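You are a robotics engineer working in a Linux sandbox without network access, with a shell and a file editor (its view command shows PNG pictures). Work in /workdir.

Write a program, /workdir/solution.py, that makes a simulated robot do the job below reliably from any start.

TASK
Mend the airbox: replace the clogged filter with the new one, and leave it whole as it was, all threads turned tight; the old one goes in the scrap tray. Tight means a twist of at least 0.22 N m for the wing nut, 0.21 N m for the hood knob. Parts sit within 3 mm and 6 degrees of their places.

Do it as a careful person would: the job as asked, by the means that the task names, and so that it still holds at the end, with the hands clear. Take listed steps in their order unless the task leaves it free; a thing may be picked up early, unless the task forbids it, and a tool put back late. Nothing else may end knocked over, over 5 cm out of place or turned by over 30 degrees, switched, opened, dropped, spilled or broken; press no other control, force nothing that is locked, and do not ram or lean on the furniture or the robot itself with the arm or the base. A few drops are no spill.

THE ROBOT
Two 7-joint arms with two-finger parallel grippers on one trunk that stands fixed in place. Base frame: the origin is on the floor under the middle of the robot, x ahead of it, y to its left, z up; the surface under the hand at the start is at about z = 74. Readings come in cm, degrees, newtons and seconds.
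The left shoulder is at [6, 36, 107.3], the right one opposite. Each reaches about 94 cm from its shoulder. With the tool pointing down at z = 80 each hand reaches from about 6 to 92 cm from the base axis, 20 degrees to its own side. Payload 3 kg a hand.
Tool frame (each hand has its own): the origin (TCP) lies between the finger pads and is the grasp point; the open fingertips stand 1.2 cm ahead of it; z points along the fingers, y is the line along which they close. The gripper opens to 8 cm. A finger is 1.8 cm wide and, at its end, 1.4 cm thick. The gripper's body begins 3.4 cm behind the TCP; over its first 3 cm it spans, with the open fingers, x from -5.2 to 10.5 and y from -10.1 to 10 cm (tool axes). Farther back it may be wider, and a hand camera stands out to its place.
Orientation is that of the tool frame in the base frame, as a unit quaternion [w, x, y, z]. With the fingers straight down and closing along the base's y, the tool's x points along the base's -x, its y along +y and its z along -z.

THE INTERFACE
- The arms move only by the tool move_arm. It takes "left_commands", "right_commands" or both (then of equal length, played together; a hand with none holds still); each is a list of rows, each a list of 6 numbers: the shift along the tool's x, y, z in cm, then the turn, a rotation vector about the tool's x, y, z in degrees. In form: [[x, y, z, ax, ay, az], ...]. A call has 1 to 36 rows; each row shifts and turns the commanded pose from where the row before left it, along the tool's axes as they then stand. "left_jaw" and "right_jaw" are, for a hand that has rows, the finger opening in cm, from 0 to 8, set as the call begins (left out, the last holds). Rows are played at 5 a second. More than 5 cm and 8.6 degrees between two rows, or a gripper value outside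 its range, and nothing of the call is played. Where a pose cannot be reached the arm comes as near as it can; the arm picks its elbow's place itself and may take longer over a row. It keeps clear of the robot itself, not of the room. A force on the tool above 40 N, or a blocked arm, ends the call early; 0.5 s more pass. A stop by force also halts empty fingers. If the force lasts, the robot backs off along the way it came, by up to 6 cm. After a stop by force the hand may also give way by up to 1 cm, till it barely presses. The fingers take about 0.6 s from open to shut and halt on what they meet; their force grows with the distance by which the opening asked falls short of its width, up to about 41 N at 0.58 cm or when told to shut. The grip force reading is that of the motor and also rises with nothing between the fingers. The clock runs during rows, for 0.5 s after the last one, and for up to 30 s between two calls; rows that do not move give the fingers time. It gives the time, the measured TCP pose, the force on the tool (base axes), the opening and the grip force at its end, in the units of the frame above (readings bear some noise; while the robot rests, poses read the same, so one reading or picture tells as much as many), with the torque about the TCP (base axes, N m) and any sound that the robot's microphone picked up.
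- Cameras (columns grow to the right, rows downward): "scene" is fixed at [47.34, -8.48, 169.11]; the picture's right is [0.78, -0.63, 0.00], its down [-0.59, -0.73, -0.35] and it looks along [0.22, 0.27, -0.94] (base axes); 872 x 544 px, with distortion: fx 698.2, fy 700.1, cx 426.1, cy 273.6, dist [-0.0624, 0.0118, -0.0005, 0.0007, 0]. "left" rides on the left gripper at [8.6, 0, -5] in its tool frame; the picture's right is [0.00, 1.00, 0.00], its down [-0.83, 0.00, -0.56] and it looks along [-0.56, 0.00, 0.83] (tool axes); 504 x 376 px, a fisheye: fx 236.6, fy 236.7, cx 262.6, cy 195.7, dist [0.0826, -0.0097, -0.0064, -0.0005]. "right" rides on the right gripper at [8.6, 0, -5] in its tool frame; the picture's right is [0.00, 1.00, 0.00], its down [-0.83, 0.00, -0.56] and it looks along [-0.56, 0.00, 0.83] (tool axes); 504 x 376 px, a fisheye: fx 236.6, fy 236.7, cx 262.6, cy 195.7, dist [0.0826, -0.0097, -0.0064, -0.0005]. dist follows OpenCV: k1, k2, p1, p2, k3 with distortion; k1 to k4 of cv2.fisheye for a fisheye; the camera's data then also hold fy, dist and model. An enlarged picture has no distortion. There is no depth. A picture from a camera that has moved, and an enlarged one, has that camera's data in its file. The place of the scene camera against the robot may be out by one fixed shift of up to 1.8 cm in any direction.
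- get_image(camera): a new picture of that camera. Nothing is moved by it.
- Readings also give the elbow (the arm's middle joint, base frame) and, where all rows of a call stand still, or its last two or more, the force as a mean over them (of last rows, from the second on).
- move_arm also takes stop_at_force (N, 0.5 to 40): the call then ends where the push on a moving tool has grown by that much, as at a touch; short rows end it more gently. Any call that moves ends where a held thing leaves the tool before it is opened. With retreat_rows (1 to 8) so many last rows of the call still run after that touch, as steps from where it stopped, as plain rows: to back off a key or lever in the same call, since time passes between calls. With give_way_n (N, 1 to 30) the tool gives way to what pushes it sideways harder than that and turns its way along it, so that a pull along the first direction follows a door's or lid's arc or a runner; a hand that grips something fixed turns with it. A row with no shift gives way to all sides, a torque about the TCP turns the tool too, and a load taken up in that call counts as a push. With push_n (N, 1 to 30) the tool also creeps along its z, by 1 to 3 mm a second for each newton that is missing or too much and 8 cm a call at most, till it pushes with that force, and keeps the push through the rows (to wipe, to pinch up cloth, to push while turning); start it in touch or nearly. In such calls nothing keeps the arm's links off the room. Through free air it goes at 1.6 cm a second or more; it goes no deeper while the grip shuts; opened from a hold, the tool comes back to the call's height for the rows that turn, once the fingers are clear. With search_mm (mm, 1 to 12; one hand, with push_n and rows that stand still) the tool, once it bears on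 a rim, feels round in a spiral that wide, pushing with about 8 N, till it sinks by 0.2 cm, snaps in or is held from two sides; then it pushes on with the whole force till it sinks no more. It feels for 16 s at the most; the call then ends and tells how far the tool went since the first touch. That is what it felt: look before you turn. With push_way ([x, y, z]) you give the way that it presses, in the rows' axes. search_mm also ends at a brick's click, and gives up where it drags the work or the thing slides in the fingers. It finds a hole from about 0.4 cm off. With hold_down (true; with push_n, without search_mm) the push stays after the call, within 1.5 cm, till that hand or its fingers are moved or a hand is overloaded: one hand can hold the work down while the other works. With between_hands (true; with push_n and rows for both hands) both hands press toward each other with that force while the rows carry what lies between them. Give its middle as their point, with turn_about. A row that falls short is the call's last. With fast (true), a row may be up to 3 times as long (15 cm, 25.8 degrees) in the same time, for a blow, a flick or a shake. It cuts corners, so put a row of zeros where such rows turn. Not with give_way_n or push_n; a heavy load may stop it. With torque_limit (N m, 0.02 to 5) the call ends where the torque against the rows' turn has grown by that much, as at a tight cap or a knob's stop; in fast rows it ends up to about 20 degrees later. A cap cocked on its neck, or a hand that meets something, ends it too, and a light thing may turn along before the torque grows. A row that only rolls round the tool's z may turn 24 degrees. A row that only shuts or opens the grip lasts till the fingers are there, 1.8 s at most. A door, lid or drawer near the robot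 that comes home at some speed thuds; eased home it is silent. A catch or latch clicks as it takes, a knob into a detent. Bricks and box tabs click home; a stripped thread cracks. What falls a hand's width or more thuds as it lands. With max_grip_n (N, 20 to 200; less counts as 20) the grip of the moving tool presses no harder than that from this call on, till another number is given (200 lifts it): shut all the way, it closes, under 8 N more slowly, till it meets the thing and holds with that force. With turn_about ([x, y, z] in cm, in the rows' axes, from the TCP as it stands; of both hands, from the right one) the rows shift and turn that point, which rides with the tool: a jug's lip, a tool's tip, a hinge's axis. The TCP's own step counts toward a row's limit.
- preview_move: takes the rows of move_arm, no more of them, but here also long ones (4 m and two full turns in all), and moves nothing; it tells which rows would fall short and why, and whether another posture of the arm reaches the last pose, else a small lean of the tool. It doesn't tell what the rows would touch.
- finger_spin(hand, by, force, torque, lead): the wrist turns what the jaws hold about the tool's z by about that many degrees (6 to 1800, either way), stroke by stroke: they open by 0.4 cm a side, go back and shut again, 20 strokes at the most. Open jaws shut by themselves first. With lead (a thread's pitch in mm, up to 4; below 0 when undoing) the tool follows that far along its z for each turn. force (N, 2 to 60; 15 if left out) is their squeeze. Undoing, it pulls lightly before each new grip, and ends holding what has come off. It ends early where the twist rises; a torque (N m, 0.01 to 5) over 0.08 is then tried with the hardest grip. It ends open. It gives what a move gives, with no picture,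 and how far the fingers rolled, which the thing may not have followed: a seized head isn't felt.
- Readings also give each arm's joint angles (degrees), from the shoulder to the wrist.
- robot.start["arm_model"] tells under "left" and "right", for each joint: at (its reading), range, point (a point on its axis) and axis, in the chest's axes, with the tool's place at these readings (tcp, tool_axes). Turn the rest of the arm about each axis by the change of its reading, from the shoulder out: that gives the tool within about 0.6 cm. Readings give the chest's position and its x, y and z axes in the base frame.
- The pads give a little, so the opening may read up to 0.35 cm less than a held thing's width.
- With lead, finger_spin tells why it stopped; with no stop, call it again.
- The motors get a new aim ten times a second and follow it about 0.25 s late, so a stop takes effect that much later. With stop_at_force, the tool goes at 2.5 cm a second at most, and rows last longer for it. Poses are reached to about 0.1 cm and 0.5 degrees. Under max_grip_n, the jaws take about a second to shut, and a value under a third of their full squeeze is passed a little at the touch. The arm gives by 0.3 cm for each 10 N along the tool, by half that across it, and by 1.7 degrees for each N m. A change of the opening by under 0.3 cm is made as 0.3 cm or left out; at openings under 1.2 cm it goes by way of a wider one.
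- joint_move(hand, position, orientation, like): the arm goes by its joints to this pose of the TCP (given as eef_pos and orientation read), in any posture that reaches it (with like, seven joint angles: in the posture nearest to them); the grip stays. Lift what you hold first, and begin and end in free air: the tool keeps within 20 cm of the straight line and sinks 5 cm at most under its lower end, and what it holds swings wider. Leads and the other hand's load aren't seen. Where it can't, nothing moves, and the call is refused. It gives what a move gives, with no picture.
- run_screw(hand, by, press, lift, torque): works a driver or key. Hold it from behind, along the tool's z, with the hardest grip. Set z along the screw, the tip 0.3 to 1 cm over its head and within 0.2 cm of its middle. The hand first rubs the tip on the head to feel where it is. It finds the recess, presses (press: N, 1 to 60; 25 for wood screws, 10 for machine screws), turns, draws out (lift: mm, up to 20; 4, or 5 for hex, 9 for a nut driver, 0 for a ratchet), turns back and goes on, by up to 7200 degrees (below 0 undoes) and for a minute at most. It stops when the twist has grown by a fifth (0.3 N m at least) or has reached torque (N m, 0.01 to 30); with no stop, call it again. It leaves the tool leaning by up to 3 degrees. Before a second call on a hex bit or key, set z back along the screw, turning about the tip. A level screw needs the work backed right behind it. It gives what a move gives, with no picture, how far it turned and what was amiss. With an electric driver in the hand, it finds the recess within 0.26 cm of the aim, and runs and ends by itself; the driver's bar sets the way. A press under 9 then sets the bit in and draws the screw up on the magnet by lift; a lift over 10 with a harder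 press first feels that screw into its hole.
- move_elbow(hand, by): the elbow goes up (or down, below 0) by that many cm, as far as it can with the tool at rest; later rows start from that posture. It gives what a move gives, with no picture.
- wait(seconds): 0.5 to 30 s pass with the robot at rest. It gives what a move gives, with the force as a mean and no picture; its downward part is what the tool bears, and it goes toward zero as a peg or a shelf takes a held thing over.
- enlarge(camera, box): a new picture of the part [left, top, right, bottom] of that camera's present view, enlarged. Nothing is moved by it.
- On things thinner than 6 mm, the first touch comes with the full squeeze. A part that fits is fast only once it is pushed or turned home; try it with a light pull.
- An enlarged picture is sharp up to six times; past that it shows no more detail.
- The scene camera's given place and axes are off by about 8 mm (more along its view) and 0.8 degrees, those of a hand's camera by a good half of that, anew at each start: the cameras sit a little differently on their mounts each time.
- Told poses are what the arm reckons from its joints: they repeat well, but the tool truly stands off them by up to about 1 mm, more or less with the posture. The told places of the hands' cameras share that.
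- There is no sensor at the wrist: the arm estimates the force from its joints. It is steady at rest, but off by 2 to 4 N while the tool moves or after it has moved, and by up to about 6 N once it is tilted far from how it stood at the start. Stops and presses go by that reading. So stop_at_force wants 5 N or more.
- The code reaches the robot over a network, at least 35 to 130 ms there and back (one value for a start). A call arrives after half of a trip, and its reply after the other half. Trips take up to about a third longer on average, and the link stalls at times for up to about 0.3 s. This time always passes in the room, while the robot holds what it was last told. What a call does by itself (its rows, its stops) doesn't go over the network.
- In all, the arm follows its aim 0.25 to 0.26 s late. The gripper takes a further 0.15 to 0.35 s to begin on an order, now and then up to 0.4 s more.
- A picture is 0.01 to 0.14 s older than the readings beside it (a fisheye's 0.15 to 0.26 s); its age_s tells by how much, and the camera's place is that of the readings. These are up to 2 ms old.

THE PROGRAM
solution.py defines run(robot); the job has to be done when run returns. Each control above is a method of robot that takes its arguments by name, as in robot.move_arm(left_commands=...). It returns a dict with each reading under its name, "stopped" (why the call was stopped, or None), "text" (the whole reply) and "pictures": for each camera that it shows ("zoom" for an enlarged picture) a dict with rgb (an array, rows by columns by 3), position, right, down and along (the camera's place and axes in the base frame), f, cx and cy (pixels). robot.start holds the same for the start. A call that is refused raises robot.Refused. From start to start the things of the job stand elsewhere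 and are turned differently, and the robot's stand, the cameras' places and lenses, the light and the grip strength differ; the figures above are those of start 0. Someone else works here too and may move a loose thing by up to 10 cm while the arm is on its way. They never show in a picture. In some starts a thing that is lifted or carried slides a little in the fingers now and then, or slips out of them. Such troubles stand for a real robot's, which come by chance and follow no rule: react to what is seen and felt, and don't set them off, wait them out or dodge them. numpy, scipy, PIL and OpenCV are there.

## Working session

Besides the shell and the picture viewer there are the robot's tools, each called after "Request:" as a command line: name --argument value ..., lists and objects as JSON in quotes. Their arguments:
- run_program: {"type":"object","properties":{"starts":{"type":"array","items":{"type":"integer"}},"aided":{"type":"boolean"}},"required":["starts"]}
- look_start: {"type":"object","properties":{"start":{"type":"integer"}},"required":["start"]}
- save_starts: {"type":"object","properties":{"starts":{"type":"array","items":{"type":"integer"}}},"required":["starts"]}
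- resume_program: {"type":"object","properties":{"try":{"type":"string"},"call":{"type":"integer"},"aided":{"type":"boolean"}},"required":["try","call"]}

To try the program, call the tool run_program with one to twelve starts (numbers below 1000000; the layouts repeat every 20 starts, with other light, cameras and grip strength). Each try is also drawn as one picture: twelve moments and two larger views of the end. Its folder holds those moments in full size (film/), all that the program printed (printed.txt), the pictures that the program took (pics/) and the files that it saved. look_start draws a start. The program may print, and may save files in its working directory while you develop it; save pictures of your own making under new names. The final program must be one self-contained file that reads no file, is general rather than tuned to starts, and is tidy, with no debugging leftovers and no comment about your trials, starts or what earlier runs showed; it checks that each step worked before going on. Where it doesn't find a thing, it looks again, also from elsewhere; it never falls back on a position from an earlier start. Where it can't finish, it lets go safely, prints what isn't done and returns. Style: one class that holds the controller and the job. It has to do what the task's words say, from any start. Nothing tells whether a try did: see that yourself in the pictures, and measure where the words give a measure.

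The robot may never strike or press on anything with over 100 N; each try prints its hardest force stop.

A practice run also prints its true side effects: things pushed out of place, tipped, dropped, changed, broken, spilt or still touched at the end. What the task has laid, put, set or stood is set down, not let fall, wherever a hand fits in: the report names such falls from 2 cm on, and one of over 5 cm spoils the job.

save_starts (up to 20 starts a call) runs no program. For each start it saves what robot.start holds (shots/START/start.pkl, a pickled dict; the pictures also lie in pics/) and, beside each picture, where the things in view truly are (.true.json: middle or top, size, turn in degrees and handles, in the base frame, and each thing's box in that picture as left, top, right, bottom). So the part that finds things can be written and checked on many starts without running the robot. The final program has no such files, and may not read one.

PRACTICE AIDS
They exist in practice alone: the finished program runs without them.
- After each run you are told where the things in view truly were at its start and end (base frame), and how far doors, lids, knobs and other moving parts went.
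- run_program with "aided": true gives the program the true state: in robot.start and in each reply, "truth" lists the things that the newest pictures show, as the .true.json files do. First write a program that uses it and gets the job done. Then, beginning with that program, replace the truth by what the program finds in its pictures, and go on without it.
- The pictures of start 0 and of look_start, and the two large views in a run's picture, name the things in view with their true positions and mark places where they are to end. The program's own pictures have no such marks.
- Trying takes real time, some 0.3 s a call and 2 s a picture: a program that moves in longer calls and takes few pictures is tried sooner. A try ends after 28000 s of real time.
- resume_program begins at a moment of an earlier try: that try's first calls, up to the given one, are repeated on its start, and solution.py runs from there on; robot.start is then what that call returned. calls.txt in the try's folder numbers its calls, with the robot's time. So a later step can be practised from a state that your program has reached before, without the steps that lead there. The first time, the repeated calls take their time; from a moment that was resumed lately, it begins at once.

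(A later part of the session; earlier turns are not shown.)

```bash
cd /workdir; sed -n 1,420p src/c_job.py
```

```text
# The job

BOARD_TOP = 75.4            # about; the true height is felt
STUD_TIP = 13.0             # above the board
LEAFLET_FOOT, LEAFLET_SLOPE = 12, 2.1  # behind the airbox
SHOULDER = np.array([6, 36, 107.3])
WRIST = 20.7                # behind the TCP
YAW_WINDOW = 122            # the wrist turns this far to either side of its middle
GOOD_MATCH = 0.42
TIGHT = 0.55                # N m as read, which is up to 0.2 off
TOUCH = 6                   # N
ATTEMPTS = 10

DARK, BRIGHT, RED, YELLOW, BLUE = np.array([[-0.33, -0.33, -0.33], [0.8, 0.4, 0.4], [0.6, -0.4, -0.2],
                                            [0.5, 0.1, -0.6], [-0.6, -0.3, 0.3]])


def make_thing(name, shape, colour, seat=0, period=180, width=0, opening=0, grip=0, lean=0, ahead=0,
               thread_top=None, pitch=0):
    """Seat and thread_top are heights of its foot on the airbox. It looks the same after a turn by period.

    It is held across its y, `grip` above its foot and `ahead` toward the camera, with the tool at that lean.
    """
    return SimpleNamespace(pose=None, **locals())


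class AirboxJob:
    def __init__(self, robot):
        self.robot = robot
        self.readings = robot.start
        self.right, self.left = self.hands = [self.make_hand('right', 1), self.make_hand('left', -1)]
        self.board = frame((0, 0, BOARD_TOP))
        self.base_seen_by = None
        self.blocked_spots = []
        self.base = make_thing('airbox base', BASE, DARK)
        self.tray = make_thing('scrap tray', TRAY, BLUE)
        self.knob = make_thing('hood knob', KNOB, DARK, seat=12.1, period=60, width=2.93, opening=5, grip=1.45,
                               thread_top=12.6, pitch=0.08)
        self.hood = make_thing('hood', HOOD, RED, seat=4.2, width=5.77, opening=8, grip=5.8)
        self.nut = make_thing('wing nut', NUT, YELLOW, seat=10.0, width=3.28, opening=5, grip=1.42,
                              thread_top=10.55, pitch=0.09)
        self.plate = make_thing('retaining plate', PLATE, BRIGHT, seat=8.4, width=1.9, opening=3.2, grip=2.05)
        self.old, self.new = (make_thing(name, FILTER, colour, seat=4.2, width=4.34, opening=6.5, grip=3.7, lean=-25,
                                         ahead=1.2) for name, colour in (('old filter', DARK), ('new filter', YELLOW)))
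        self.things = [self.base, self.tray, self.knob, self.hood, self.nut, self.plate, self.old, self.new]

    def run(self):
        steps = [('find the airbox', self.survey),
                 ('find the scrap tray', self.find, self.tray),
                 ('find the new filter', self.find, self.new),
                 *[(f'take off the {part.name}', self.set_aside, part)
                   for part in (self.knob, self.hood, self.nut, self.plate)],
                 ('put the old filter in the tray', self.scrap),
                 *[(f'fit the {part.name}', self.mount, part) for part in (self.new, self.plate, self.nut)],
                 ('tighten the wing nut', self.tighten, self.nut),
                 *[(f'fit the {part.name}', self.mount, part) for part in (self.hood, self.knob)],
                 ('tighten the hood knob', self.tighten, self.knob),
                 ('check that the old filter is still in the tray', self.scrap)]
        try:
            while steps:
                self.persist(*steps[0])
                steps.pop(0)
            print('Done: the airbox has its new filter and is closed tight; the old filter is in the tray.')
        except (RuntimeError, self.robot.Refused) as trouble:
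            print(f'Stopped: {trouble}. Not done:', ', '.join(step[0] for step in steps))
        self.withdraw()

    def persist(self, words, step, *arguments):
        """Repeat a step until it reports that it sees its work done."""
        for _ in range(ATTEMPTS):
            try:
                if step(*arguments):
                    return
            except InterruptedError as trouble:
                print(f'Trying again to {words}: {trouble}.')
        raise RuntimeError(f'could not {words}')

    def withdraw(self):
        """Set down what is still held and take both hands clear."""
        for hand in self.hands:
            for action in (self.set_down, self.park):
                try:
                    action(hand)
                except (InterruptedError, RuntimeError, self.robot.Refused) as trouble:
                    print(f'The {hand.name} hand could not withdraw: {trouble}.')

    # Steps

    def survey(self):
        """Find the airbox, and learn from it how the hand cameras sit and how high the board is."""
        guess = self.sight_hood()
        hands = sorted(self.hands, key=lambda hand: -norm(hand.shoulder - guess[:3, 3]))
        orbits = [self.orbit(hand, guess) for hand in hands]
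        match, _, pose = calibrate(orbits[-1], guess, 1)
        if match < GOOD_MATCH:
            raise InterruptedError('the hood was not seen clearly')
        pose = frame([*pose[:2, 3], self.feel_hood_top(hands[-1], pose) - 7.9], yaw_of(pose))
        for hand, shots in zip(hands, orbits):
            match, error, seen = calibrate(shots, pose, 0.02)
            if match < GOOD_MATCH:
                raise InterruptedError(f'the {hand.name} camera did not show the hood clearly')
            hand.camera_error = hand.camera_error @ error
        self.board = frame(seen[:3, 3] - [0, 0, self.hood.seat], wrap(yaw_of(seen) + 90, 180))
        self.base.pose = self.board @ frame(yaw=90)
        for part in (self.old, self.plate, self.nut, self.hood, self.knob):
            part.pose = self.base.pose @ frame((0, 0, part.seat))
        return True

    def set_aside(self, part):
        return self.bring(part, self.free_places, self.stands_aside)

    def scrap(self):
        if not self.holder(self.old):
            self.find(self.tray)
        return self.bring(self.old, self.tray_places, self.lies_in_tray)

    def mount(self, part):
        return self.bring(part, self.seat_places, self.sits_on_airbox)

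    def tighten(self, part):
        if not self.mount(part):
            return False
        hand = self.nearest_hand(self.base.pose[:3, 3])
        room = self.height(part) - part.seat
        felt_tight = self.screw_down(hand, part, 360 * room / part.pitch + 900)
        self.find(part)
        return felt_tight and self.sits_on_airbox(part) and self.height(part) < part.seat + 0.17

    def bring(self, part, places, arrived):
        """Look whether a part has arrived; if not, take it to one of the places."""
        hand = self.holder(part)
        if not hand:
            self.find(part)
            if arrived(part):
                return True
            hand, grasp = self.plan(part, places(part)) or self.plan(part, self.free_places(part)) or (None, None)
            if not hand:
                raise InterruptedError(f'no hand can take the {part.name} as it lies')
            if places == self.seat_places and self.base_seen_by is not hand:
                self.locate_base(hand, self.views(hand, self.base))
            if not part.thread_top or not self.on_stud(part):
                self.pick(hand, part, grasp)
            elif self.height(part) < part.thread_top - 0.25:
                self.loosen(hand, part)
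                return False
            else:
                self.take_off_thread(hand, part)
            self.lift(hand)
        goal = self.best_place(hand, places(part))
        if goal is None or not (self.seat if self.over_airbox(goal) else self.put)(hand, goal):
            self.set_down(hand)
        return False

    # Where things are and where they may go

    def holder(self, part):
        return next((hand for hand in self.hands if hand.load is part), None)

    def standing(self, *apart):
        """The things whose places are known, apart from some and from those in the hands."""
        return [thing for thing in self.things
                if thing.pose is not None and not self.holder(thing) and not any(thing is other for other in apart)]

    def bodies_near(self, thing, place):
        held = [(hand.load.shape, self.measured(hand) @ hand.held)
                for hand in self.hands if hand.load and hand.load is not thing]
        return [body for body in held + [(other.shape, other.pose) for other in self.standing(thing)]
                if norm(body[1][:2, 3] - place[:2]) < 16]

    def height(self, part):
        return part.pose[2, 3] - self.board[2, 3]

    def over_airbox(self, pose):
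        return norm(pose[:2, 3] - self.base.pose[:2, 3]) < 2.5 and pose[2, 3] > self.board[2, 3] + 3

    def on_stud(self, part):
        return (norm(offset(self.base.pose, part.pose)[:2]) < 0.4 and tilt_of(part.pose) < 20
                and part.seat - 0.4 < self.height(part) < STUD_TIP - 0.15)

    def sits_on_airbox(self, part):
        if part.thread_top:
            return self.on_stud(part) and self.height(part) < part.thread_top + 0.25 and tilt_of(part.pose) < 8
        return (norm(offset(self.base.pose, part.pose)[:2]) < 0.27 and abs(self.height(part) - part.seat) < 0.2
                and abs(wrap(yaw_of(part.pose) - yaw_of(self.base.pose), 180)) < 5 and tilt_of(part.pose) < 3)

    def stands_aside(self, part):
        return tilt_of(part.pose) < 5 and self.height(part) < 0.6 and norm(offset(self.base.pose, part.pose)[:2]) > 6

    def lies_in_tray(self, part):
        points = apply(inv(self.tray.pose) @ part.pose, part.shape.hull)
        return np.all(np.abs(points[:, :2]) < [6.7, 5.2]) and points[:, 2].min() < 0.8

    def seat_places(self, part):
        turns = range(0, 360, 30 if part.thread_top else 180)
        return [self.base.pose @ frame((0, 0, part.thread_top or part.seat), turn) for turn in turns]

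    def tray_places(self, part):
        return [self.tray.pose @ frame((0, 0, 0.4), turn) for turn in range(0, 360, 30)]

    def free_places(self, part):
        """Upright poses on the board, near the airbox but with room round them for a hand."""
        def crowding(spot):
            total = 0.1 * norm(spot - self.base.pose[:3, 3])
            for other in self.standing(part):
                big = [thing.shape is HOOD or thing.shape is FILTER for thing in (part, other)]
                wanted = 19 if self.hood is part or self.hood is other else 14 if any(big) else 8.5
                if other is self.base or self.over_airbox(other.pose):
                    wanted = (17 if big[0] else 11) * (other is self.base)
                elif other is self.tray:
                    wanted = 8 + 1.3 * part.shape.radius
                total += max(0, wanted - norm(spot[:2] - other.pose[:2, 3]))
            return total

        spots = [apply(self.board, np.array([x, y, 0])) for x in (-11.5, -6, 0) for y in np.arange(-25, 26, 2.5)]
        spots = [spot for spot in spots
                 if all(norm(spot - taken) > 9 for taken in [self.board[:3, 3], *self.blocked_spots])]
        return [frame(spot, turn) for spot in sorted(spots, key=crowding)[:8] for turn in range(0, 360, 30)]

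    # Choosing hands and grasps

    def nearest_hand(self, place):
        return min(self.hands, key=lambda hand: norm(hand.shoulder - place))

    def other(self, hand):
        return self.left if hand is self.right else self.right

    def middle_yaw(self, hand, place):
        x, y = place[:2] - hand.shoulder[:2]
        return np.degrees(np.arctan2(y, x)) + 45 * hand.side

    def aim_for(self, hand, tool):
        return aim_of(tool, self.middle_yaw(hand, tool[:3, 3]))

    def stretch(self, hand, tool):
        """How much nearer the tool would have to be for the arm to reach it."""
        x, y, z = apply(inv(tool), hand.shoulder)
        return np.hypot(z + WRIST, np.hypot(x, y) - 8.8) - 71.3

    def effort(self, hand, tool, part, pose):
        """How awkward it is for a hand to hold a part with the tool at this pose; infinite where it cannot."""
        aim = self.aim_for(hand, tool)
        twist = abs(aim[3] - self.middle_yaw(hand, aim))
        stretch = max(self.stretch(hand, tool),
                      self.stretch(hand, tool_pose(at_height(aim, self.clear_height(tool, part, pose)))))
        if stretch > 0 or twist > YAW_WINDOW or norm(aim[:2] - self.parking(self.other(hand))[:2]) < 28:
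            return np.inf
        x, _, z = apply(inv(self.board) @ tool, hand_corners(part.opening)).T
        if z.min() < min(0, pose[2, 3] - self.board[2, 3]) + 0.05:
            return np.inf
        gap = np.min((z + 1.4 - LEAFLET_SLOPE * (x - LEAFLET_FOOT))[x > LEAFLET_FOOT], initial=3)
        near = [thing for thing in self.standing(part) if not (self.over_airbox(pose) and (
            thing is self.base or self.over_airbox(thing.pose)))]
        if near:
            points = np.vstack([apply(thing.pose, thing.shape.points) for thing in near])
            gap = min(gap, hand_gaps(tool, part.opening, points).min())
        if gap < 0.25:
            return np.inf
        return 2 * max(0, 2 - gap) + 0.2 * max(0, stretch + 8) + 0.01 * abs(aim[3]) + 0.02 * (abs(aim[4]) + abs(aim[5]))

    def grasps(self, part):
        """Tool poses in the part's axes, the usual ones first."""
        for lean in (part.lean, part.lean + 25, part.lean - 15):
            for turn in range(0, 360, part.period):
                grasp = frame(yaw=turn) @ tool_pose([-part.ahead, 0, part.grip, 0, lean, 0])
                yield 3 * (lean != part.lean), grasp

    def rank_places(self, hand, part, grasp, places):
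        """(effort, pose) of the easiest of the places; those early in the list are preferred."""
        best = np.inf, None
        for index, pose in enumerate(places):
            if 0.01 * index < best[0] and self.fits_hand(part, grasp, pose):
                effort = 0.01 * index + self.effort(hand, pose @ grasp, part, pose)
                best = (effort, pose) if effort < best[0] else best
        return best

    def fits_hand(self, part, grasp, pose):
        """Whether the palm keeps clear of the stud."""
        tip = apply(self.base.pose, np.array([[0, 0, STUD_TIP]]))
        return not self.over_airbox(pose) or hand_gaps(pose @ grasp, part.opening, tip)[2:].min() > 0

    def plan(self, part, places):
        """The hand and grasp that take a part to one of the places most easily, or None."""
        best = np.inf, None
        for hand in self.hands:
            for effort, grasp in self.grasps(part):
                effort += self.effort(hand, part.pose @ grasp, part, part.pose)
                if effort < best[0] and self.fits_hand(part, grasp, part.pose):
                    effort += self.rank_places(hand, part, grasp, places)[0]
                    best = (effort, (hand, grasp)) if effort < best[0] else best
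        return best[1]

    def best_place(self, hand, places):
        return self.rank_places(hand, hand.load, inv(hand.held), places)[1]

    # Handling

    def pick(self, hand, part, grasp):
        aim = self.aim_for(hand, part.pose @ grasp)
        top = self.board[2, 3] + STUD_TIP if self.over_airbox(part.pose) else 0
        self.travel(hand, at_height(aim, max(top, highest(part.shape, part.pose)) + 3), part.opening)
        match, pose = fit([self.look(hand, part)], part.shape, [part.pose], (0.3, 0.3, 0.05, 0.5, 0.5, 3),
                          self.bodies_near(part, aim))
        if match < 0.75 * GOOD_MATCH or norm(pose[:3, 3] - part.pose[:3, 3]) > 0.35:
            raise InterruptedError(f'the {part.name} is no longer where it was')
        self.approach(hand, aim)
        self.grip(hand, part, part.width)

    def approach(self, hand, aim):
        self.settle(hand)
        if self.move(hand, aim, pace=0.4, stop_at_force=TOUCH + 2) and hand.aim[2] > aim[2] + 0.3:
            raise InterruptedError('the hand touched something on its way down')
        self.settle(hand)

    def grip(self, hand, part, width):
        if abs(self.set_jaws(hand, 0) - width) > 0.3:
            self.set_jaws(hand, part.opening)
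            raise InterruptedError(f'the fingers did not close squarely on the {part.name}')
        held = inv(self.measured(hand)) @ part.pose
        held[1, 3] -= apply(held, part.shape.centre)[1]
        hand.load, hand.held, hand.width = part, held, self.reading(hand, 'grip_width')

    def release(self, hand):
        part, hand.load = hand.load, None
        part.pose = self.measured(hand) @ hand.held
        self.set_jaws(hand, part.opening)

    def lift(self, hand):
        """Draw the held part straight up until it is clear of the stud and of all else."""
        pose = self.measured(hand) @ hand.held
        if self.over_airbox(pose):
            self.base_seen_by = None
        height = self.clear_height(self.measured(hand), hand.load, pose)
        self.move(hand, at_height(hand.aim, height), pace=0.6 if self.over_airbox(pose) else 2)

    def check_hold(self, hand):
        """See how the part sits in the fingers."""
        part, tool = hand.load, self.measured(hand)
        part.pose = tool @ hand.held
        shot = self.look(hand, part)
        for scale in (1, 3):
            spread = 0.2 * scale, 0.04, 0.2 * scale, 1, 4 * scale, 1
            match, pose = fit([shot], part.shape, [part.pose], spread, self.bodies_near(part, tool[:3, 3]), tool)
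            if match > GOOD_MATCH:
                hand.held = inv(tool) @ pose
                return

    def lower(self, hand, goal):
        """Lower the held part toward a pose until it touches; gives the aim at which it would be there."""
        self.check_hold(hand)
        aim = self.aim_for(hand, goal @ inv(hand.held))
        self.move(hand, at_height(aim, max(hand.aim[2], aim[2] + 0.8)), pace=0.5)
        self.settle(hand)
        if hand.aim[2] < aim[2] + 2 or not self.move(hand, at_height(aim, aim[2] + 1.8), pace=0.4, stop_at_force=TOUCH):
            self.move(hand, at_height(aim, aim[2] - 0.6), pace=0.15, stop_at_force=TOUCH)
        return aim

    def seat(self, hand, goal):
        """Thread the held part over the stud, feeling round for the way in; tells whether it went home."""
        part = hand.load
        self.travel(hand, self.aim_for(hand, frame([*goal[:2, 3], self.board[2, 3] + STUD_TIP + 1.2], yaw_of(goal))
                                       @ inv(hand.held)))
        for reach, way in [(0, 0)] + [(0.23, way) for way in (0, 180, 60, 240, 120, 300)]:
            aim = self.lower(hand, frame(apply(frame(yaw=way), np.array([reach, 0, 0]))) @ goal)
            if hand.aim[2] > aim[2] + 0.12:
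                self.move(hand, at_height(hand.aim, aim[2] - 0.6), pace=0.1, stop_at_force=2 * TOUCH)
            short = hand.aim[2] - aim[2]
            if short < 0.2 or part is self.nut and goal[2, 3] + short < self.board[2, 3] + STUD_TIP - 0.6:
                self.release(hand)
                return True
            self.move(hand, at_height(hand.aim, hand.aim[2] + 0.9), pace=0.3)
        self.lift(hand)
        return False

    def put(self, hand, goal, leeway=0.6):
        """Set the held part down, unless it meets something higher up; tells whether it did."""
        self.travel(hand, self.aim_for(hand, frame((0, 0, 4)) @ goal @ inv(hand.held)))
        if self.lower(hand, goal)[2] > hand.aim[2] - leeway:
            self.release(hand)
            return True
        self.blocked_spots.append(goal[:3, 3])
        return False

    def set_down(self, hand):
        """Get rid of the held part on a free place of the board."""
        for leeway in (0.6, 0.6, np.inf):
            goal = hand.load and self.best_place(hand, self.free_places(hand.load))
            if goal is not None:
                self.put(hand, goal, leeway)
        if hand.load:
            raise RuntimeError(f'there is no room to set down the {hand.load.name}')

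    # Threads

    def grip_to_turn(self, hand, part, way, to_carry=False):
        """Take a part on its thread at the start of a stroke (way 1 undoes, -1 tightens); gives the stroke's end.

        The wing nut is turned by its hub, which bears more twist, and carried by its wing tips.
        """
        by_hub = part is self.nut and not to_carry
        middle = self.middle_yaw(hand, self.base.pose[:3, 3])
        first = middle - way * YAW_WINDOW
        yaw = first + way * ((way * (yaw_of(part.pose) + 90 * by_hub - first)) % part.period)
        aim = np.r_[part.pose[:2, 3], part.pose[2, 3] + part.grip, yaw, 0, 0]
        if norm(hand.aim[:3] - aim[:3]) > 0.6:
            self.travel(hand, at_height(aim, self.board[2, 3] + STUD_TIP + 3.5), part.opening)
            self.approach(hand, aim)
        else:
            self.move(hand, aim)
        self.grip(hand, part, 1.4 if by_hub else part.width)
        return middle + way * YAW_WINDOW

    def twist(self, hand, yaw, spin=20, **limits):
        """Turn the held part to a yaw of the hand, rising or sinking with its thread; gives the angle turned."""
        part, before = hand.load, hand.aim[3]
        foot = self.height(part)
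        rise = np.clip(foot + (yaw - before) / 360 * part.pitch, min(foot, part.seat), max(foot, part.thread_top)) - foot
        self.move(hand, np.r_[part.pose[:2, 3], hand.aim[2] + rise, yaw, 0, 0], spin=spin, **limits)
        turned = hand.aim[3] - before
        part.pose = frame([*part.pose[:2, 3], part.pose[2, 3] + rise * turned / (yaw - before + 1e-9)],
```

```bash
cd /workdir; sed -n 421,900p src/c_job.py; cat src/d_dev.py
```

```text
                          yaw_of(part.pose) + turned)
        return turned

    def end_stroke(self, hand):
        part, hand.load = hand.load, None
        self.set_jaws(hand, part.opening)

    def loosen(self, hand, part):
        """Turn a part up to about the top of its thread."""
        while self.height(part) < part.thread_top - 0.01:
            self.twist(hand, self.grip_to_turn(hand, part, 1))
            self.end_stroke(hand)

    def take_off_thread(self, hand, part):
        """Turn a part off the last of its thread and keep hold of it."""
        to_go = 360 * max(part.thread_top - self.height(part), 0) / part.pitch + 300
        while to_go > -1500:
            to_go -= self.twist(hand, self.grip_to_turn(hand, part, 1, to_carry=True))
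            if to_go <= 0 and self.comes_free(hand, self.hood if part is self.knob else self.plate):
                return
            self.end_stroke(hand)
        raise InterruptedError(f'the {part.name} does not come off its thread')

    def comes_free(self, hand, below):
        """Lift the held part a little; if the part below rises with it, lower it again."""
        start, heights = hand.aim, []
        for rise in (0, 0.5):
            self.move(hand, at_height(start, start[2] + rise), pace=0.15)
            _, pose = fit([self.look(hand, below)], below.shape, [below.pose], (0.1, 0.1, 0.25, 0.3, 0.3, 2),
                          self.bodies_near(below, start))
            heights.append(pose[2, 3])
        if heights[1] - heights[0] < 0.17:
            return True
        self.move(hand, start, pace=0.15)
        return False

    def screw_down(self, hand, part, most):
        """Turn a part down its thread, by `most` degrees at most; tells whether the twist rose to tight."""
        while most > 0:
            end = self.grip_to_turn(hand, part, -1)
            near_seat = self.height(part) < part.seat + 0.2
            most += self.twist(hand, end, spin=8 if near_seat else 20, torque_limit=0.45)
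            while hand.aim[3] > end + 7 and self.reading(hand, 'torque')[2] < TIGHT:
                most += self.twist(hand, hand.aim[3] - 7)
            tight = self.reading(hand, 'torque')[2] >= TIGHT
            self.end_stroke(hand)
            if tight:
                return True
        return False

    # Seeing

    def picture(self, camera):
        self.call('wait', seconds=0.5)
        return self.call('get_image', camera=camera)['pictures'][camera]

    def fingers(self, hand):
        tool, half = self.measured(hand), self.reading(hand, 'grip_width') / 2
        return [(FINGER, tool @ frame(yaw=turn) @ frame((0, half, 0))) for turn in (0, 180)]

    def zoom(self, hand, centre, radius):
        """An enlarged shot of a ball's worth of space."""
        self.call('wait', seconds=0.5)
        camera = self.measured(hand) @ hand.mount @ hand.camera_error
        pixels = project(hand.lens, camera, centre + radius * np.r_[camera[:3, :2].T, -camera[:3, :2].T])
        size = np.array(hand.lens['rgb'].shape[1::-1]) - 1
        half = np.clip(np.ptp(pixels, axis=0).max() / 2, 42, size[1] // 2)
        middle = np.clip((pixels.min(0) + pixels.max(0)) / 2, half, size - half)
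        box = [int(edge) for edge in np.r_[middle - half, middle + half]]
        picture = self.call('enlarge', camera=hand.name, box=box)['pictures']['zoom']
        told = self.measured(hand) @ hand.mount
        return make_shot(picture, told @ hand.camera_error @ inv(told) @ camera_pose(picture), self.fingers(hand))

    def look(self, hand, thing):
        return self.zoom(hand, apply(thing.pose, thing.shape.centre), thing.shape.radius + 1.2)

    def above(self, hand, place, height, yaw):
        """An aim over a place, or as near to that as the arm reaches."""
        aim = np.r_[place[:2], self.board[2, 3] + height, yaw, 0, 0]
        back = hand.shoulder[:2] - aim[:2]
        aim[:2] += back / norm(back) * 1.1 * max(0, self.stretch(hand, tool_pose(aim)) + 1)
        return aim

    def views(self, hand, thing):
        """Two shots of a thing from different sides, from where it is least hidden."""
        centre = apply(thing.pose, thing.shape.centre)
        points, others = apply(thing.pose, thing.shape.points), self.bodies_near(thing, centre)
        middle = self.middle_yaw(hand, centre)
        aims = [self.above(hand, centre, 17.5, yaw) for yaw in range(-225, 226, 45) if abs(yaw - middle) < YAW_WINDOW]
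        costs = [np.mean(hidden((tool_pose(aim) @ hand.mount)[:3, 3], points, others)) + abs(aim[3]) / 400
                 for aim in aims]
        pair = min(((a, b) for a, b in itertools.combinations(range(len(aims)), 2) if 2 <= b - a <= 4),
                   key=lambda pair: costs[pair[0]] + costs[pair[1]])
        shots = []
        for index in sorted(pair, key=lambda index: abs(aims[index][3] - hand.aim[3])):
            self.travel(hand, aims[index], 8)
            shots.append(self.look(hand, self.base if self.over_airbox(thing.pose) else thing))
        return shots

    def recognise(self, thing, shots, guesses, spread):
        """Fit a thing to shots and note its pose if it matches well; a thing that is nearly level is taken as level."""
        others = self.bodies_near(thing, guesses[0][:3, 3])
        match, pose = fit(shots, thing.shape, guesses, spread, others)
        if match < GOOD_MATCH:
            return False
        if thing.shape is FILTER and tilt_of(pose) > 90:
            pose = pose @ frame((0, 0, 4.6), roll=180)
        if tilt_of(pose) < 2.5:
            level = frame(apply(pose, thing.shape.centre) - thing.shape.centre, yaw_of(pose))
            on_board = abs(level[2, 3] - self.board[2, 3]) < 0.25
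            level[2, 3] = self.board[2, 3] if on_board else level[2, 3]
            _, pose = fit(shots, thing.shape, [level], (0.1, 0.1, 0.005 if on_board else 0.1, 0.01, 0.01, 1), others)
        thing.pose = pose
        return True

    def locate_base(self, hand, shots):
        """See where the base stands within the play of its nest."""
        match, pose = fit(shots, BASE, [self.board @ frame(yaw=90)], (0.15, 0.15, 0.005, 0.01, 0.01, 0.05),
                          self.bodies_near(self.base, self.board[:3, 3]))
        if match > GOOD_MATCH:
            self.base.pose, self.base_seen_by = pose, hand

    def confirm(self, thing):
        """Look for a thing round its last known pose."""
        hand = self.nearest_hand(thing.pose[:3, 3])
        shots = self.views(hand, thing)
        guesses = [thing.pose @ frame(yaw=turn) for turn in range(0, thing.period, 20)]
        found = self.recognise(thing, shots, guesses, (0.5, 0.5, 0.4, 3, 3, 6))
        if self.over_airbox(thing.pose):
            self.locate_base(hand, shots)
        return found

    def find(self, thing):
        """Note where a thing is now: where it was last, or else anywhere on and round the board."""
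        if thing.pose is not None and self.confirm(thing):
            return True
        last = self.board[:3, 3] if thing.pose is None else thing.pose[:3, 3]
        stations = [apply(self.board, np.array([x, y, 0])) for x in (-12, 0) for y in (-20, 0, 20)]
        for station in sorted(stations, key=lambda station: norm(station + [8, 0, 0] - last)):
            hand = self.nearest_hand(station)
            self.travel(hand, self.above(hand, station, 28, 0), 8)
            for spot in self.likely_spots(hand, thing):
                guesses = [frame(spot, turn) @ pose for turn in range(0, 360, 24)
                           for pose in ([np.eye(4)] if thing is self.tray else resting_poses(thing.shape))]
                spread = 0.5 + 0.1 * thing.shape.radius
                shot = self.zoom(hand, spot + [0, 0, thing.shape.centre[2]], thing.shape.radius + 3 * spread)
                if self.recognise(thing, [shot], guesses, (spread, spread, 0.1, 3, 3, 6)):
                    if self.confirm(thing):
                        return True
                    break
        raise InterruptedError(f'the {thing.name} was not found')

    def likely_spots(self, hand, thing):
        picture = self.picture(hand.name)
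        x, y = np.meshgrid(np.arange(-26, 14, 0.25), np.arange(-40, 40, 0.25))
        rise = np.array([0, 0, min(thing.shape.centre[2], 3)])
        grid = apply(self.board, np.dstack([x, y, 0 * x])) + rise
        bodies = [(other.shape, other.pose) for other in self.standing(thing)] + self.fingers(hand)
        return [spot - rise for spot in colour_spots(picture, camera_pose(picture) @ hand.camera_error, grid, bodies,
                                                     thing)]

    def sight_hood(self):
        """The rough pose of the hood, from any camera that shows it."""
        foot = self.board[2, 3] + self.hood.seat
        for camera in ('scene', 'right', 'left'):
            picture = self.picture(camera)
            for pixel in red_patches(picture)[:3]:
                place = point_seen(picture, pixel, foot + 4.5)
                hand = max(self.hands, key=lambda hand: norm(hand.shoulder - place))
                if self.stretch(hand, tool_pose([*place, 0, 0, 0])) > 15:
                    continue
                self.travel(hand, self.above(hand, place, 28, 0), 8)
                guesses = [frame([*place[:2], foot], turn) for turn in range(0, 180, 20)]
                match, pose = fit([self.zoom(hand, place, 11)], HOOD, guesses, (1.6, 1.6, 0.6, 0.5, 0.5, 5), [])
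                if match > GOOD_MATCH:
                    return frame([*pose[:2, 3], foot], yaw_of(pose))
        for hand in self.hands:
            self.park(hand)
        raise InterruptedError('no camera shows the hood')

    def orbit(self, hand, pose):
        """Shots of the hood from all sides, at two heights."""
        centre, shots = apply(pose, HOOD.centre), []
        toward = hand.shoulder - centre
        place = centre + 4 * toward / norm(toward)
        for turn, height in ((-115, 27), (-60, 20), (0, 27), (60, 20), (115, 24)):
            self.travel(hand, self.above(hand, place, height, self.middle_yaw(hand, place) + turn * hand.side), 8)
            shots.append(self.zoom(hand, centre, 8.5))
        return shots

    def feel_hood_top(self, hand, pose):
        """The height of the hood's top, touched with a fingertip on either side of the knob."""
        middle = self.middle_yaw(hand, pose[:3, 3])
        aim = np.r_[pose[:2, 3], pose[2, 3] + 7.9 + 1.2, middle + wrap(yaw_of(pose) + 90 - middle, 180), 0, 0]
        self.travel(hand, at_height(aim, aim[2] + 4.5), 4.8)
        if not self.move(hand, at_height(aim, aim[2] - 2.5), pace=0.2, stop_at_force=TOUCH):
            raise InterruptedError('the hood was not felt')
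        return self.measured(hand)[2, 3] - 1.2

    # Moving

    def make_hand(self, name, side):
        hand = SimpleNamespace(name=name, side=side, shoulder=SHOULDER * [1, -side, 1], load=None, held=None, width=0,
                               camera_error=np.eye(4), lens=self.robot.start['pictures'][name])
        hand.ordered = self.measured(hand)
        hand.aim = self.aim_for(hand, hand.ordered)
        hand.mount = inv(hand.ordered) @ camera_pose(hand.lens)
        return hand

    def call(self, control, **arguments):
        reply = getattr(self.robot, control)(**arguments)
        if 'left_eef_pos' in reply:
            self.readings = reply
        return reply

    def reading(self, hand, name):
        return self.readings[f'{hand.name}_{name}']

    def measured(self, hand):
        pose = frame(self.reading(hand, 'eef_pos'))
        pose[:3, :3] = Rotation.from_quat(np.roll(self.reading(hand, 'orientation'), -1)).as_matrix()
        return pose

    def set_jaws(self, hand, opening):
        self.call('move_arm', **{f'{hand.name}_commands': [[0] * 6], f'{hand.name}_jaw': opening})
        return self.reading(hand, 'grip_width')

    def move(self, hand, aim, pace=3.5, spin=8, opening=None, **limits):
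        """Go straight to an aim, by `pace` cm and `spin` degrees a row at most; tells whether a limit stopped it."""
        start, change = hand.aim, aim - hand.aim
        count = np.ceil(max(norm(change[:3]) / pace, norm(change[3:]) / spin, 1))
        if norm(change[:3]) > 0.07 * count or norm(start[4:]) + norm(aim[4:]) > 0.4:
            count = max(count, np.ceil(norm(change[3:]) / 8))
        if opening is not None:
            limits[f'{hand.name}_jaw'] = opening
        way = start + np.outer(np.arange(1, count + 1) / count, change)
        for first in range(0, len(way), 36):
            rows = []
            for hand.aim in way[first:first + 36]:
                rows.append(np.round(offset(hand.ordered, tool_pose(hand.aim)), 2).tolist())
                hand.ordered = hand.ordered @ nudge(rows[-1])
            stopped = self.call('move_arm', **{f'{hand.name}_commands': rows}, **limits)['stopped']
            tool = self.measured(hand)
            missed = norm(offset(tool, hand.ordered) / [1, 1, 1, 4, 4, 4]) > 1.2
            if stopped or missed:
                turn = Rotation.from_matrix(tool[:3, :3])
                nearest = min([start, *way], key=lambda point: (
                    turn.inv() * Rotation.from_matrix(tool_pose(point)[:3, :3])).magnitude())
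                hand.ordered, hand.aim = tool, aim_of(tool, nearest[3])
            if hand.load and ('left the tool' in str(stopped) or self.reading(hand, 'grip_width') < hand.width - 0.7):
                part = hand.load
                self.release(hand)
                raise InterruptedError(f'the {part.name} slipped out of the fingers')
            if stopped and any(limit in limits for limit in ('stop_at_force', 'torque_limit')):
                return True
            if stopped or missed:
                raise InterruptedError(f'the {hand.name} arm did not get through ({stopped or "it fell short"})')
        return False

    def settle(self, hand):
        """Make up for what the arm stands off its aim."""
        for _ in range(3):
            if norm(self.measured(hand)[:3, 3] - hand.aim[:3]) > 0.08:
                hand.ordered = self.measured(hand)
                self.move(hand, hand.aim)

    def raise_elbow(self, hand):
        """Bring the elbow back over the line from shoulder to wrist, where it is clear of the room."""
        for _ in range(3):
            x, y, _ = apply(self.measured(hand), np.array([0, 0, -WRIST])) - hand.shoulder
            elbow = self.reading(hand, 'elbow') - hand.shoulder
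            if abs(elbow @ [-y, x, 0]) < 6 * np.hypot(x, y):
                return
            self.call('move_elbow', hand=hand.name, by=10)
            if self.reading(hand, 'elbow')[2] < hand.shoulder[2] + elbow[2] + 1:
                return

    def clear_height(self, tool, part=None, pose=None):
        """The height of the TCP at which a hand in this attitude, and a part in it, pass over everything."""
        top = max([self.board[2, 3] + STUD_TIP] + [highest(thing.shape, thing.pose) for thing in self.standing(part)])
        bottom = apply(tool, hand_corners(8))[:, 2].min()
        if part:
            bottom = min(bottom, lowest(part.shape, pose))
        return top + 1.2 + tool[2, 3] - bottom

    def rise(self, hand, *aims):
        """Go straight up to where the hand can pass over everything on its way to the aims; gives that height."""
        tools = [tool_pose(aim) for aim in (hand.aim, *aims)]
        height = max(self.clear_height(tool, hand.load, tool @ hand.held if hand.load else None) for tool in tools)
        if hand.aim[2] < height - 0.3:
            self.move(hand, at_height(hand.aim, height), pace=2)
        self.raise_elbow(hand)
        return height

    def parking(self, hand):
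        return np.array([42, self.board[1, 3] / 2 - 42 * hand.side, 108, 0, 0, 0])

    def park(self, hand):
        aim = self.parking(hand)
        if norm(hand.aim - aim) > 3:
            self.rise(hand, aim)
            self.move(hand, aim)
            self.raise_elbow(hand)

    def travel(self, hand, aim, opening=None):
        """With the other hand out of the way, pass over everything to an aim and feel the way down to it."""
        self.park(self.other(hand))
        height = max(self.rise(hand, aim), aim[2])
        self.move(hand, at_height(aim, height), pace=2.5 if hand.load else 3.5, opening=opening)
        self.raise_elbow(hand)
        if height > aim[2] + 0.01 and self.move(hand, aim, pace=0.5, stop_at_force=TOUCH + 4):
            raise InterruptedError('the hand touched something on its way down')


def run(robot):
    AirboxJob(robot).run()


# ---- development wrapper ----
import pickle, time, os, sys, traceback
np.set_printoptions(precision=2, suppress=True, linewidth=220)
TN={'hood':'red airbox hood','retaining plate':'filter retaining plate','old filter':'clogged filter'}
LOGF=open('dev.txt','w'); MOVF=open('moves.txt','w')
def say(*a):
    print(*a,file=LOGF,flush=True)
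_fit=fit
FITS=[]
def fit(shots,shape,guesses,spread,others,pivot=None):
    m,p=_fit(shots,shape,guesses,spread,others,pivot)
    name=[k for k,v in globals().items() if v is shape and k.isupper()][0]
    FITS.append(dict(shots=[s.i for s in shots],shape=name,guesses=guesses,spread=spread,pivot=pivot,match=m,pose=p,
        others=[([k for k,v in globals().items() if v is s and k.isupper()][0],T) for s,T in others],caller=sys._getframe(1).f_code.co_name))
    say('      fit#%d'%(len(FITS)-1),FITS[-1]['caller'],name,FITS[-1]['shots'],'m %.2f'%m,p[:3,3],'yaw %.1f tilt %.1f'%(yaw_of(p),tilt_of(p)))
    return m,p
class Dev(AirboxJob):
    def __init__(s,robot):
        s.truth={}; s.log=[]; s.n=0; s.depth=0; s.t0=time.time()
        if RESUME:
            d=pickle.load(open(RESUME,'rb')); s.__dict__.update(d); s.robot=robot; s.log=[]; s.readings=robot.start if 'left_eef_pos' in robot.start else s.readings
            for t in s.things: t.shape=globals()[t.shape]
            ref=AirboxJob.__new__(AirboxJob)
        else: super().__init__(robot); s.stepno=0
        s.skip=s.stepno; s.stepno=0
    def call(s,control,**kw):
        r=super().call(control,**kw); s.n+=1
        for t in r.get('truth',[]) or []:
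            if 'centre' in t: s.truth[t['name']]=t
        if control=='move_elbow': print(s.n,'ELBOW',kw['hand'],r[kw['hand']+'_elbow'],r['t'],file=MOVF,flush=True)
        if r.get('stopped'): say('      stop:',r['stopped'][:90])
        if 'sound' in str(r.get('text')) or 'thud' in str(r.get('text')) or 'crack' in str(r.get('text')): say('      TEXT',[l for l in r['text'].split('\n') if 'sound' in l or 'thud' in l or 'crack' in l])
        return r
    def keep(s,pic,**kw):
        pic=dict(pic); pic['png']=cv2.imencode('.jpg',pic.pop('rgb'),[1,97,cv2.IMWRITE_JPEG_SAMPLING_FACTOR,cv2.IMWRITE_JPEG_SAMPLING_FACTOR_444])[1]
        s.log.append(dict(pic=pic,truth=dict(s.truth),tag=sys._getframe(2).f_code.co_name+'<'+sys._getframe(3).f_code.co_name,**kw)); return len(s.log)-1
    def zoom(s,hand,c,r):
        sh=super().zoom(hand,c,r); sh.i=s.keep(sh.picture,camera=sh.camera,hand=hand.name,tool=s.measured(hand),w=s.reading(hand,'grip_width'),err=hand.camera_error); return sh
    def picture(s,cam):
        p=super().picture(cam); h=[h for h in s.hands if h.name==cam]
        s.keep(p,hand=cam,board=s.board,things={t.name:t.pose for t in s.things},**(dict(camera=camera_pose(p)@h[0].camera_error,tool=s.measured(h[0]),w=s.reading(h[0],'grip_width')) if h else {})); return p
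    def err(s,thing,pose=None):
        t=s.truth.get(TN.get(thing.name,thing.name)); pose=thing.pose if pose is None else pose
        if not t or pose is None: return ''
        hh=apply(pose,np.array([0,0,t['size'][2]/2]))
        return 'err %s yaw %.0f tilt %.0f/%d'%(hh-t['centre'],wrap(yaw_of(pose)-t['yaw']-(90 if thing is s.nut else 0),thing.period),tilt_of(pose),t['tilt'])
    def stamp(s): return '[%d %.0fs %.0fr]'%(s.n,s.readings['t'],time.time()-s.t0)
    def snapshot(s,name):
        shapes=[t.shape for t in s.things]
        for t in s.things: t.shape=[k for k,v in globals().items() if v is t.shape and k.isupper()][0]
        pickle.dump({k:v for k,v in s.__dict__.items() if k not in('robot','log','t0')},open('state_%s.pkl'%name,'wb'))
        for t,sh in zip(s.things,shapes): t.shape=sh
    def persist(s,words,step,*a):
        if s.stepno<s.skip: s.stepno+=1; return
        if s.stepno>=STOP: raise RuntimeError('dev stop')
        def once(*a):
            s.snapshot('%04d'%s.n); say(s.stamp(),'STEP',s.stepno,words)
            try: return step(*a)
            except InterruptedError as e: say(s.stamp(),'  !!',e); raise
            finally: s.save()
        super().persist(words,once,*a); s.stepno+=1
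    def save(s): pickle.dump(s.log,open('log.pkl','wb')); pickle.dump(FITS,open('fits.pkl','wb'))
    def find(s,t):
        r=super().find(t); say('   found',t.name,t.pose[:3,3]-s.board[:3,3],s.err(t)); return r
    def survey(s):
        r=super().survey(); say('   survey',s.base.pose[:3,3],yaw_of(s.base.pose),s.err(s.hood),*[offset(np.eye(4),h.camera_error) for h in s.hands]); return r
    def feel_hood_top(s,h,p):
        z=super().feel_hood_top(h,p); say('   touch',z,'guess',p[2,3]+7.9,s.reading(h,'wrist_force')); return z
    def grip(s,h,part,w):
        e=s.measured(h)[:3,3]-h.aim[:3]
        s.ws=[]
        try: super().grip(h,part,w)
        finally: say('   grip',h.name,part.name,h.aim,'e',e,'w',s.ws,'h %.2f'%s.height(part))
    def set_jaws(s,h,o):
        w=super().set_jaws(h,o); s.ws=getattr(s,'ws',[])[-1:]+[w]; return w
    def lower(s,h,goal):
        a=super().lower(h,goal); say('   lower',h.load.name,'short %.2f'%(h.aim[2]-a[2]),'xy',h.aim[:2]-a[:2]); return a
    def locate_base(s,h,shots):
        super().locate_base(h,shots); say('   base',h.name,s.base.pose[:3,3]-s.board[:3,3],s.err(s.base))
    def check_hold(s,h):
        before=h.held; super().check_hold(h); say('   hold',h.load.name,'change',offset(np.eye(4),h.held@inv(before)),s.err(h.load,s.measured(h)@h.held))
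    def release(s,h):
        say('   release',h.load.name,h.aim,(s.measured(h)@h.held)[:3,3]-s.base.pose[:3,3],'F',s.reading(h,'wrist_force')); super().release(h)
    def move(s,h,aim,**kw):
        a=h.aim
        try: return super().move(h,aim,**kw)
        finally: print(s.n,h.name,sys._getframe(1).f_code.co_name,bool(h.load),'d',aim-a,'e',s.measured(h)[:3,3]-h.aim[:3],offset(h.ordered,s.measured(h))[3:],'stop' if s.readings['stopped'] else '',s.reading(h,'wrist_force'),np.round(s.reading(h,'joint angles')).astype(int),np.round(s.reading(h,'elbow')),h.aim,file=MOVF,flush=True)
    def twist(s,h,yaw,**kw):
        r=super().twist(h,yaw,**kw); say('      twist %.0f'%r,'Tz',s.reading(h,'torque')[2],'F',s.reading(h,'wrist_force'),'w',s.reading(h,'grip_width')); return r
RESUME=None; STOP=99
def run(robot):
    d=Dev(robot)
    try: d.run()
    except Exception: say(traceback.format_exc()); raise
    finally: say(d.stamp(),'END'); d.save()
```

```bash
cd /workdir; ls runs | tail -14; cat dev/v.py | head -60; cat dev/show.py; cat dev/ed.py; ls runs/030_start21; ls runs/030_start21/film; tail -30 runs/030_start21/dev.txt | cut -c1-200
```

```text
026_start16
026_start3
027_start1
028_start1
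029_start16
030_start21
030_start22
030_start25
030_start27
030_start28
030_start29
030_start32
030_start33
031_start21
import sys; sys.path.insert(0,'/workdir/dev')
exec(open('/workdir/src/a_geometry.py').read()+open('/workdir/src/b_vision.py').read())
import lg, time, pickle
np.set_printoptions(precision=2, suppress=True, linewidth=200)
SH={'hood knob':KNOB,'red airbox hood':HOOD,'wing nut':NUT,'filter retaining plate':PLATE,'clogged filter':FILTER,'new filter':FILTER,'airbox base':BASE,'scrap tray':TRAY}
def true_pose(t): return frame([*t['centre'][:2],t['foot_top_z'][0]],t['yaw']+(90 if t['name']=='wing nut' else 0))
def draw(shot,bodies,others=(),scale=1):
    im=cv2.resize(shot.picture['rgb'],None,fx=scale,fy=scale,interpolation=cv2.INTER_CUBIC)
    for m,T in bodies:
        o=outline(shot,m,T,others,6)
        for u,r in zip(o.pixels,o.weights): cv2.circle(im,tuple(np.round(((u+.5)*scale-.5)*16).astype(int)),16,(0,0,255) if r==1 else (255,0,255),-1,cv2.LINE_AA,4)
    return im
def load(run):
    import glob
    run=glob.glob(f'/workdir/runs/{run}*')[0] if not run.startswith('/') else run
    L=pickle.load(open(run+'/log.pkl','rb')); F=pickle.load(open(run+'/fits.pkl','rb'))
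    return L,F
def shot_of(e):
    pic=dict(e['pic']); pic['rgb']=cv2.imdecode(pic['png'],1)
    scr=[(FINGER,e['tool']@frame(yaw=t)@frame((0,e['w']/2,0))) for t in (0,180)] if 'tool' in e else []
    return make_shot(pic,e.get('camera',camera_pose(pic)),scr)
def oth(f): return [(globals()[k],T) for k,T in f['others']]
def show(items,cols=4,w=400):
    ims=[];lab=[]
    for run,ids in items:
        L,F=load(run)
        for i in ids:
            if isinstance(i,str): e=L[int(i[1:])]; ims.append(cv2.imdecode(e['pic']['png'],1)); lab.append(i+' '+e['tag']); continue
            f=F[i]
            for k in f['shots']:
                ims.append(draw(shot_of(L[k]),[(globals()[f['shape']],f['pose'])],oth(f))); lab.append('%s #%d %.2f'%(run,i,f['match']))
    lg.sheet(ims,cols,w,lab)
exec(open('/workdir/dev/v.py').read())
# show.py COLS W run id id ... run id ...
items=[]
for a in sys.argv[3:]:
    if '_' in a: items.append((a,[]))
    else: items[-1][1].append(a if a[0]=='p' else int(a))
show(items,int(sys.argv[1]),int(sys.argv[2]))
def sub(path,*pairs):
    s=open('/workdir/src/'+path).read()
    for a,b in zip(pairs[::2],pairs[1::2]):
        assert s.count(a)==1,(s.count(a),a)
        s=s.replace(a,b)
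    open('/workdir/src/'+path,'w').write(s)
calls.txt
dev.txt
film
film.png
fits.pkl
log.pkl
moves.txt
pics
printed.txt
solution.py
state_0000.pkl
state_0040.pkl
state_0055.pkl
state_0068.pkl
state_0115.pkl
state_0148.pkl
state_0155.pkl
state_0169.pkl
state_0193.pkl
state_0199.pkl
state_0205.pkl
state_0211.pkl
state_0217.pkl
state_0223.pkl
state_0229.pkl
state_0235.pkl
00_0s.png
01_22s.png
02_43s.png
03_72s.png
04_101s.png
05_120s.png
06_154s.png
07_191s.png
08_241s.png
09_309s.png
10_367s.png
11_449s.png
[199 390s 331r]   !! no hand can take the hood as it lies
[199 390s 331r] STEP 4 take off the hood
      fit#42 recognise HOOD [40, 41] m 0.89 [ 44.17 -31.16  78.32] yaw 29.2 tilt 89.6
   found hood [ -5.84 -21.15   2.87] err [-0.   -0.01  0.04] yaw 0 tilt 90/90
[205 398s 337r]   !! no hand can take the hood as it lies
[205 398s 337r] STEP 4 take off the hood
      fit#43 recognise HOOD [42, 43] m 0.88 [ 44.17 -31.15  78.32] yaw 29.2 tilt 89.7
   found hood [ -5.84 -21.14   2.87] err [-0.    0.01  0.04] yaw 0 tilt 90/90
[211 406s 343r]   !! no hand can take the hood as it lies
[211 406s 343r] STEP 4 take off the hood
      fit#44 recognise HOOD [44, 45] m 0.88 [ 44.17 -31.15  78.31] yaw 29.2 tilt 89.7
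   found hood [ -5.84 -21.14   2.86] err [-0.    0.01  0.03] yaw 0 tilt 90/90
[217 414s 349r]   !! no hand can take the hood as it lies
[217 414s 349r] STEP 4 take off the hood
      fit#45 recognise HOOD [46, 47] m 0.90 [ 44.17 -31.15  78.31] yaw 29.2 tilt 89.7
   found hood [ -5.84 -21.15   2.86] err [ 0.   -0.    0.03] yaw 0 tilt 90/90
[223 422s 355r]   !! no hand can take the hood as it lies
[223 422s 355r] STEP 4 take off the hood
      fit#46 recognise HOOD [48, 49] m 0.89 [ 44.16 -31.16  78.31] yaw 29.2 tilt 89.7
   found hood [ -5.85 -21.15   2.87] err [-0.01 -0.    0.04] yaw 0 tilt 90/90
[229 430s 361r]   !! no hand can take the hood as it lies
[229 430s 361r] STEP 4 take off the hood
      fit#47 recognise HOOD [50, 51] m 0.89 [ 44.16 -31.16  78.33] yaw 29.2 tilt 89.6
   found hood [ -5.85 -21.15   2.88] err [-0.01 -0.    0.05] yaw 0 tilt 90/90
[235 437s 367r]   !! no hand can take the hood as it lies
[235 437s 367r] STEP 4 take off the hood
      fit#48 recognise HOOD [52, 53] m 0.90 [ 44.17 -31.15  78.33] yaw 29.2 tilt 89.6
   found hood [ -5.84 -21.14   2.89] err [-0.    0.    0.06] yaw 0 tilt 90/90
[241 445s 373r]   !! no hand can take the hood as it lies
[242 449s 374r] END
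```

```bash
cd /workdir; python3 dev/show.py 3 500 030_start21 p1 p2 p6 p8 p38 p40
```

```text
(no output)
```

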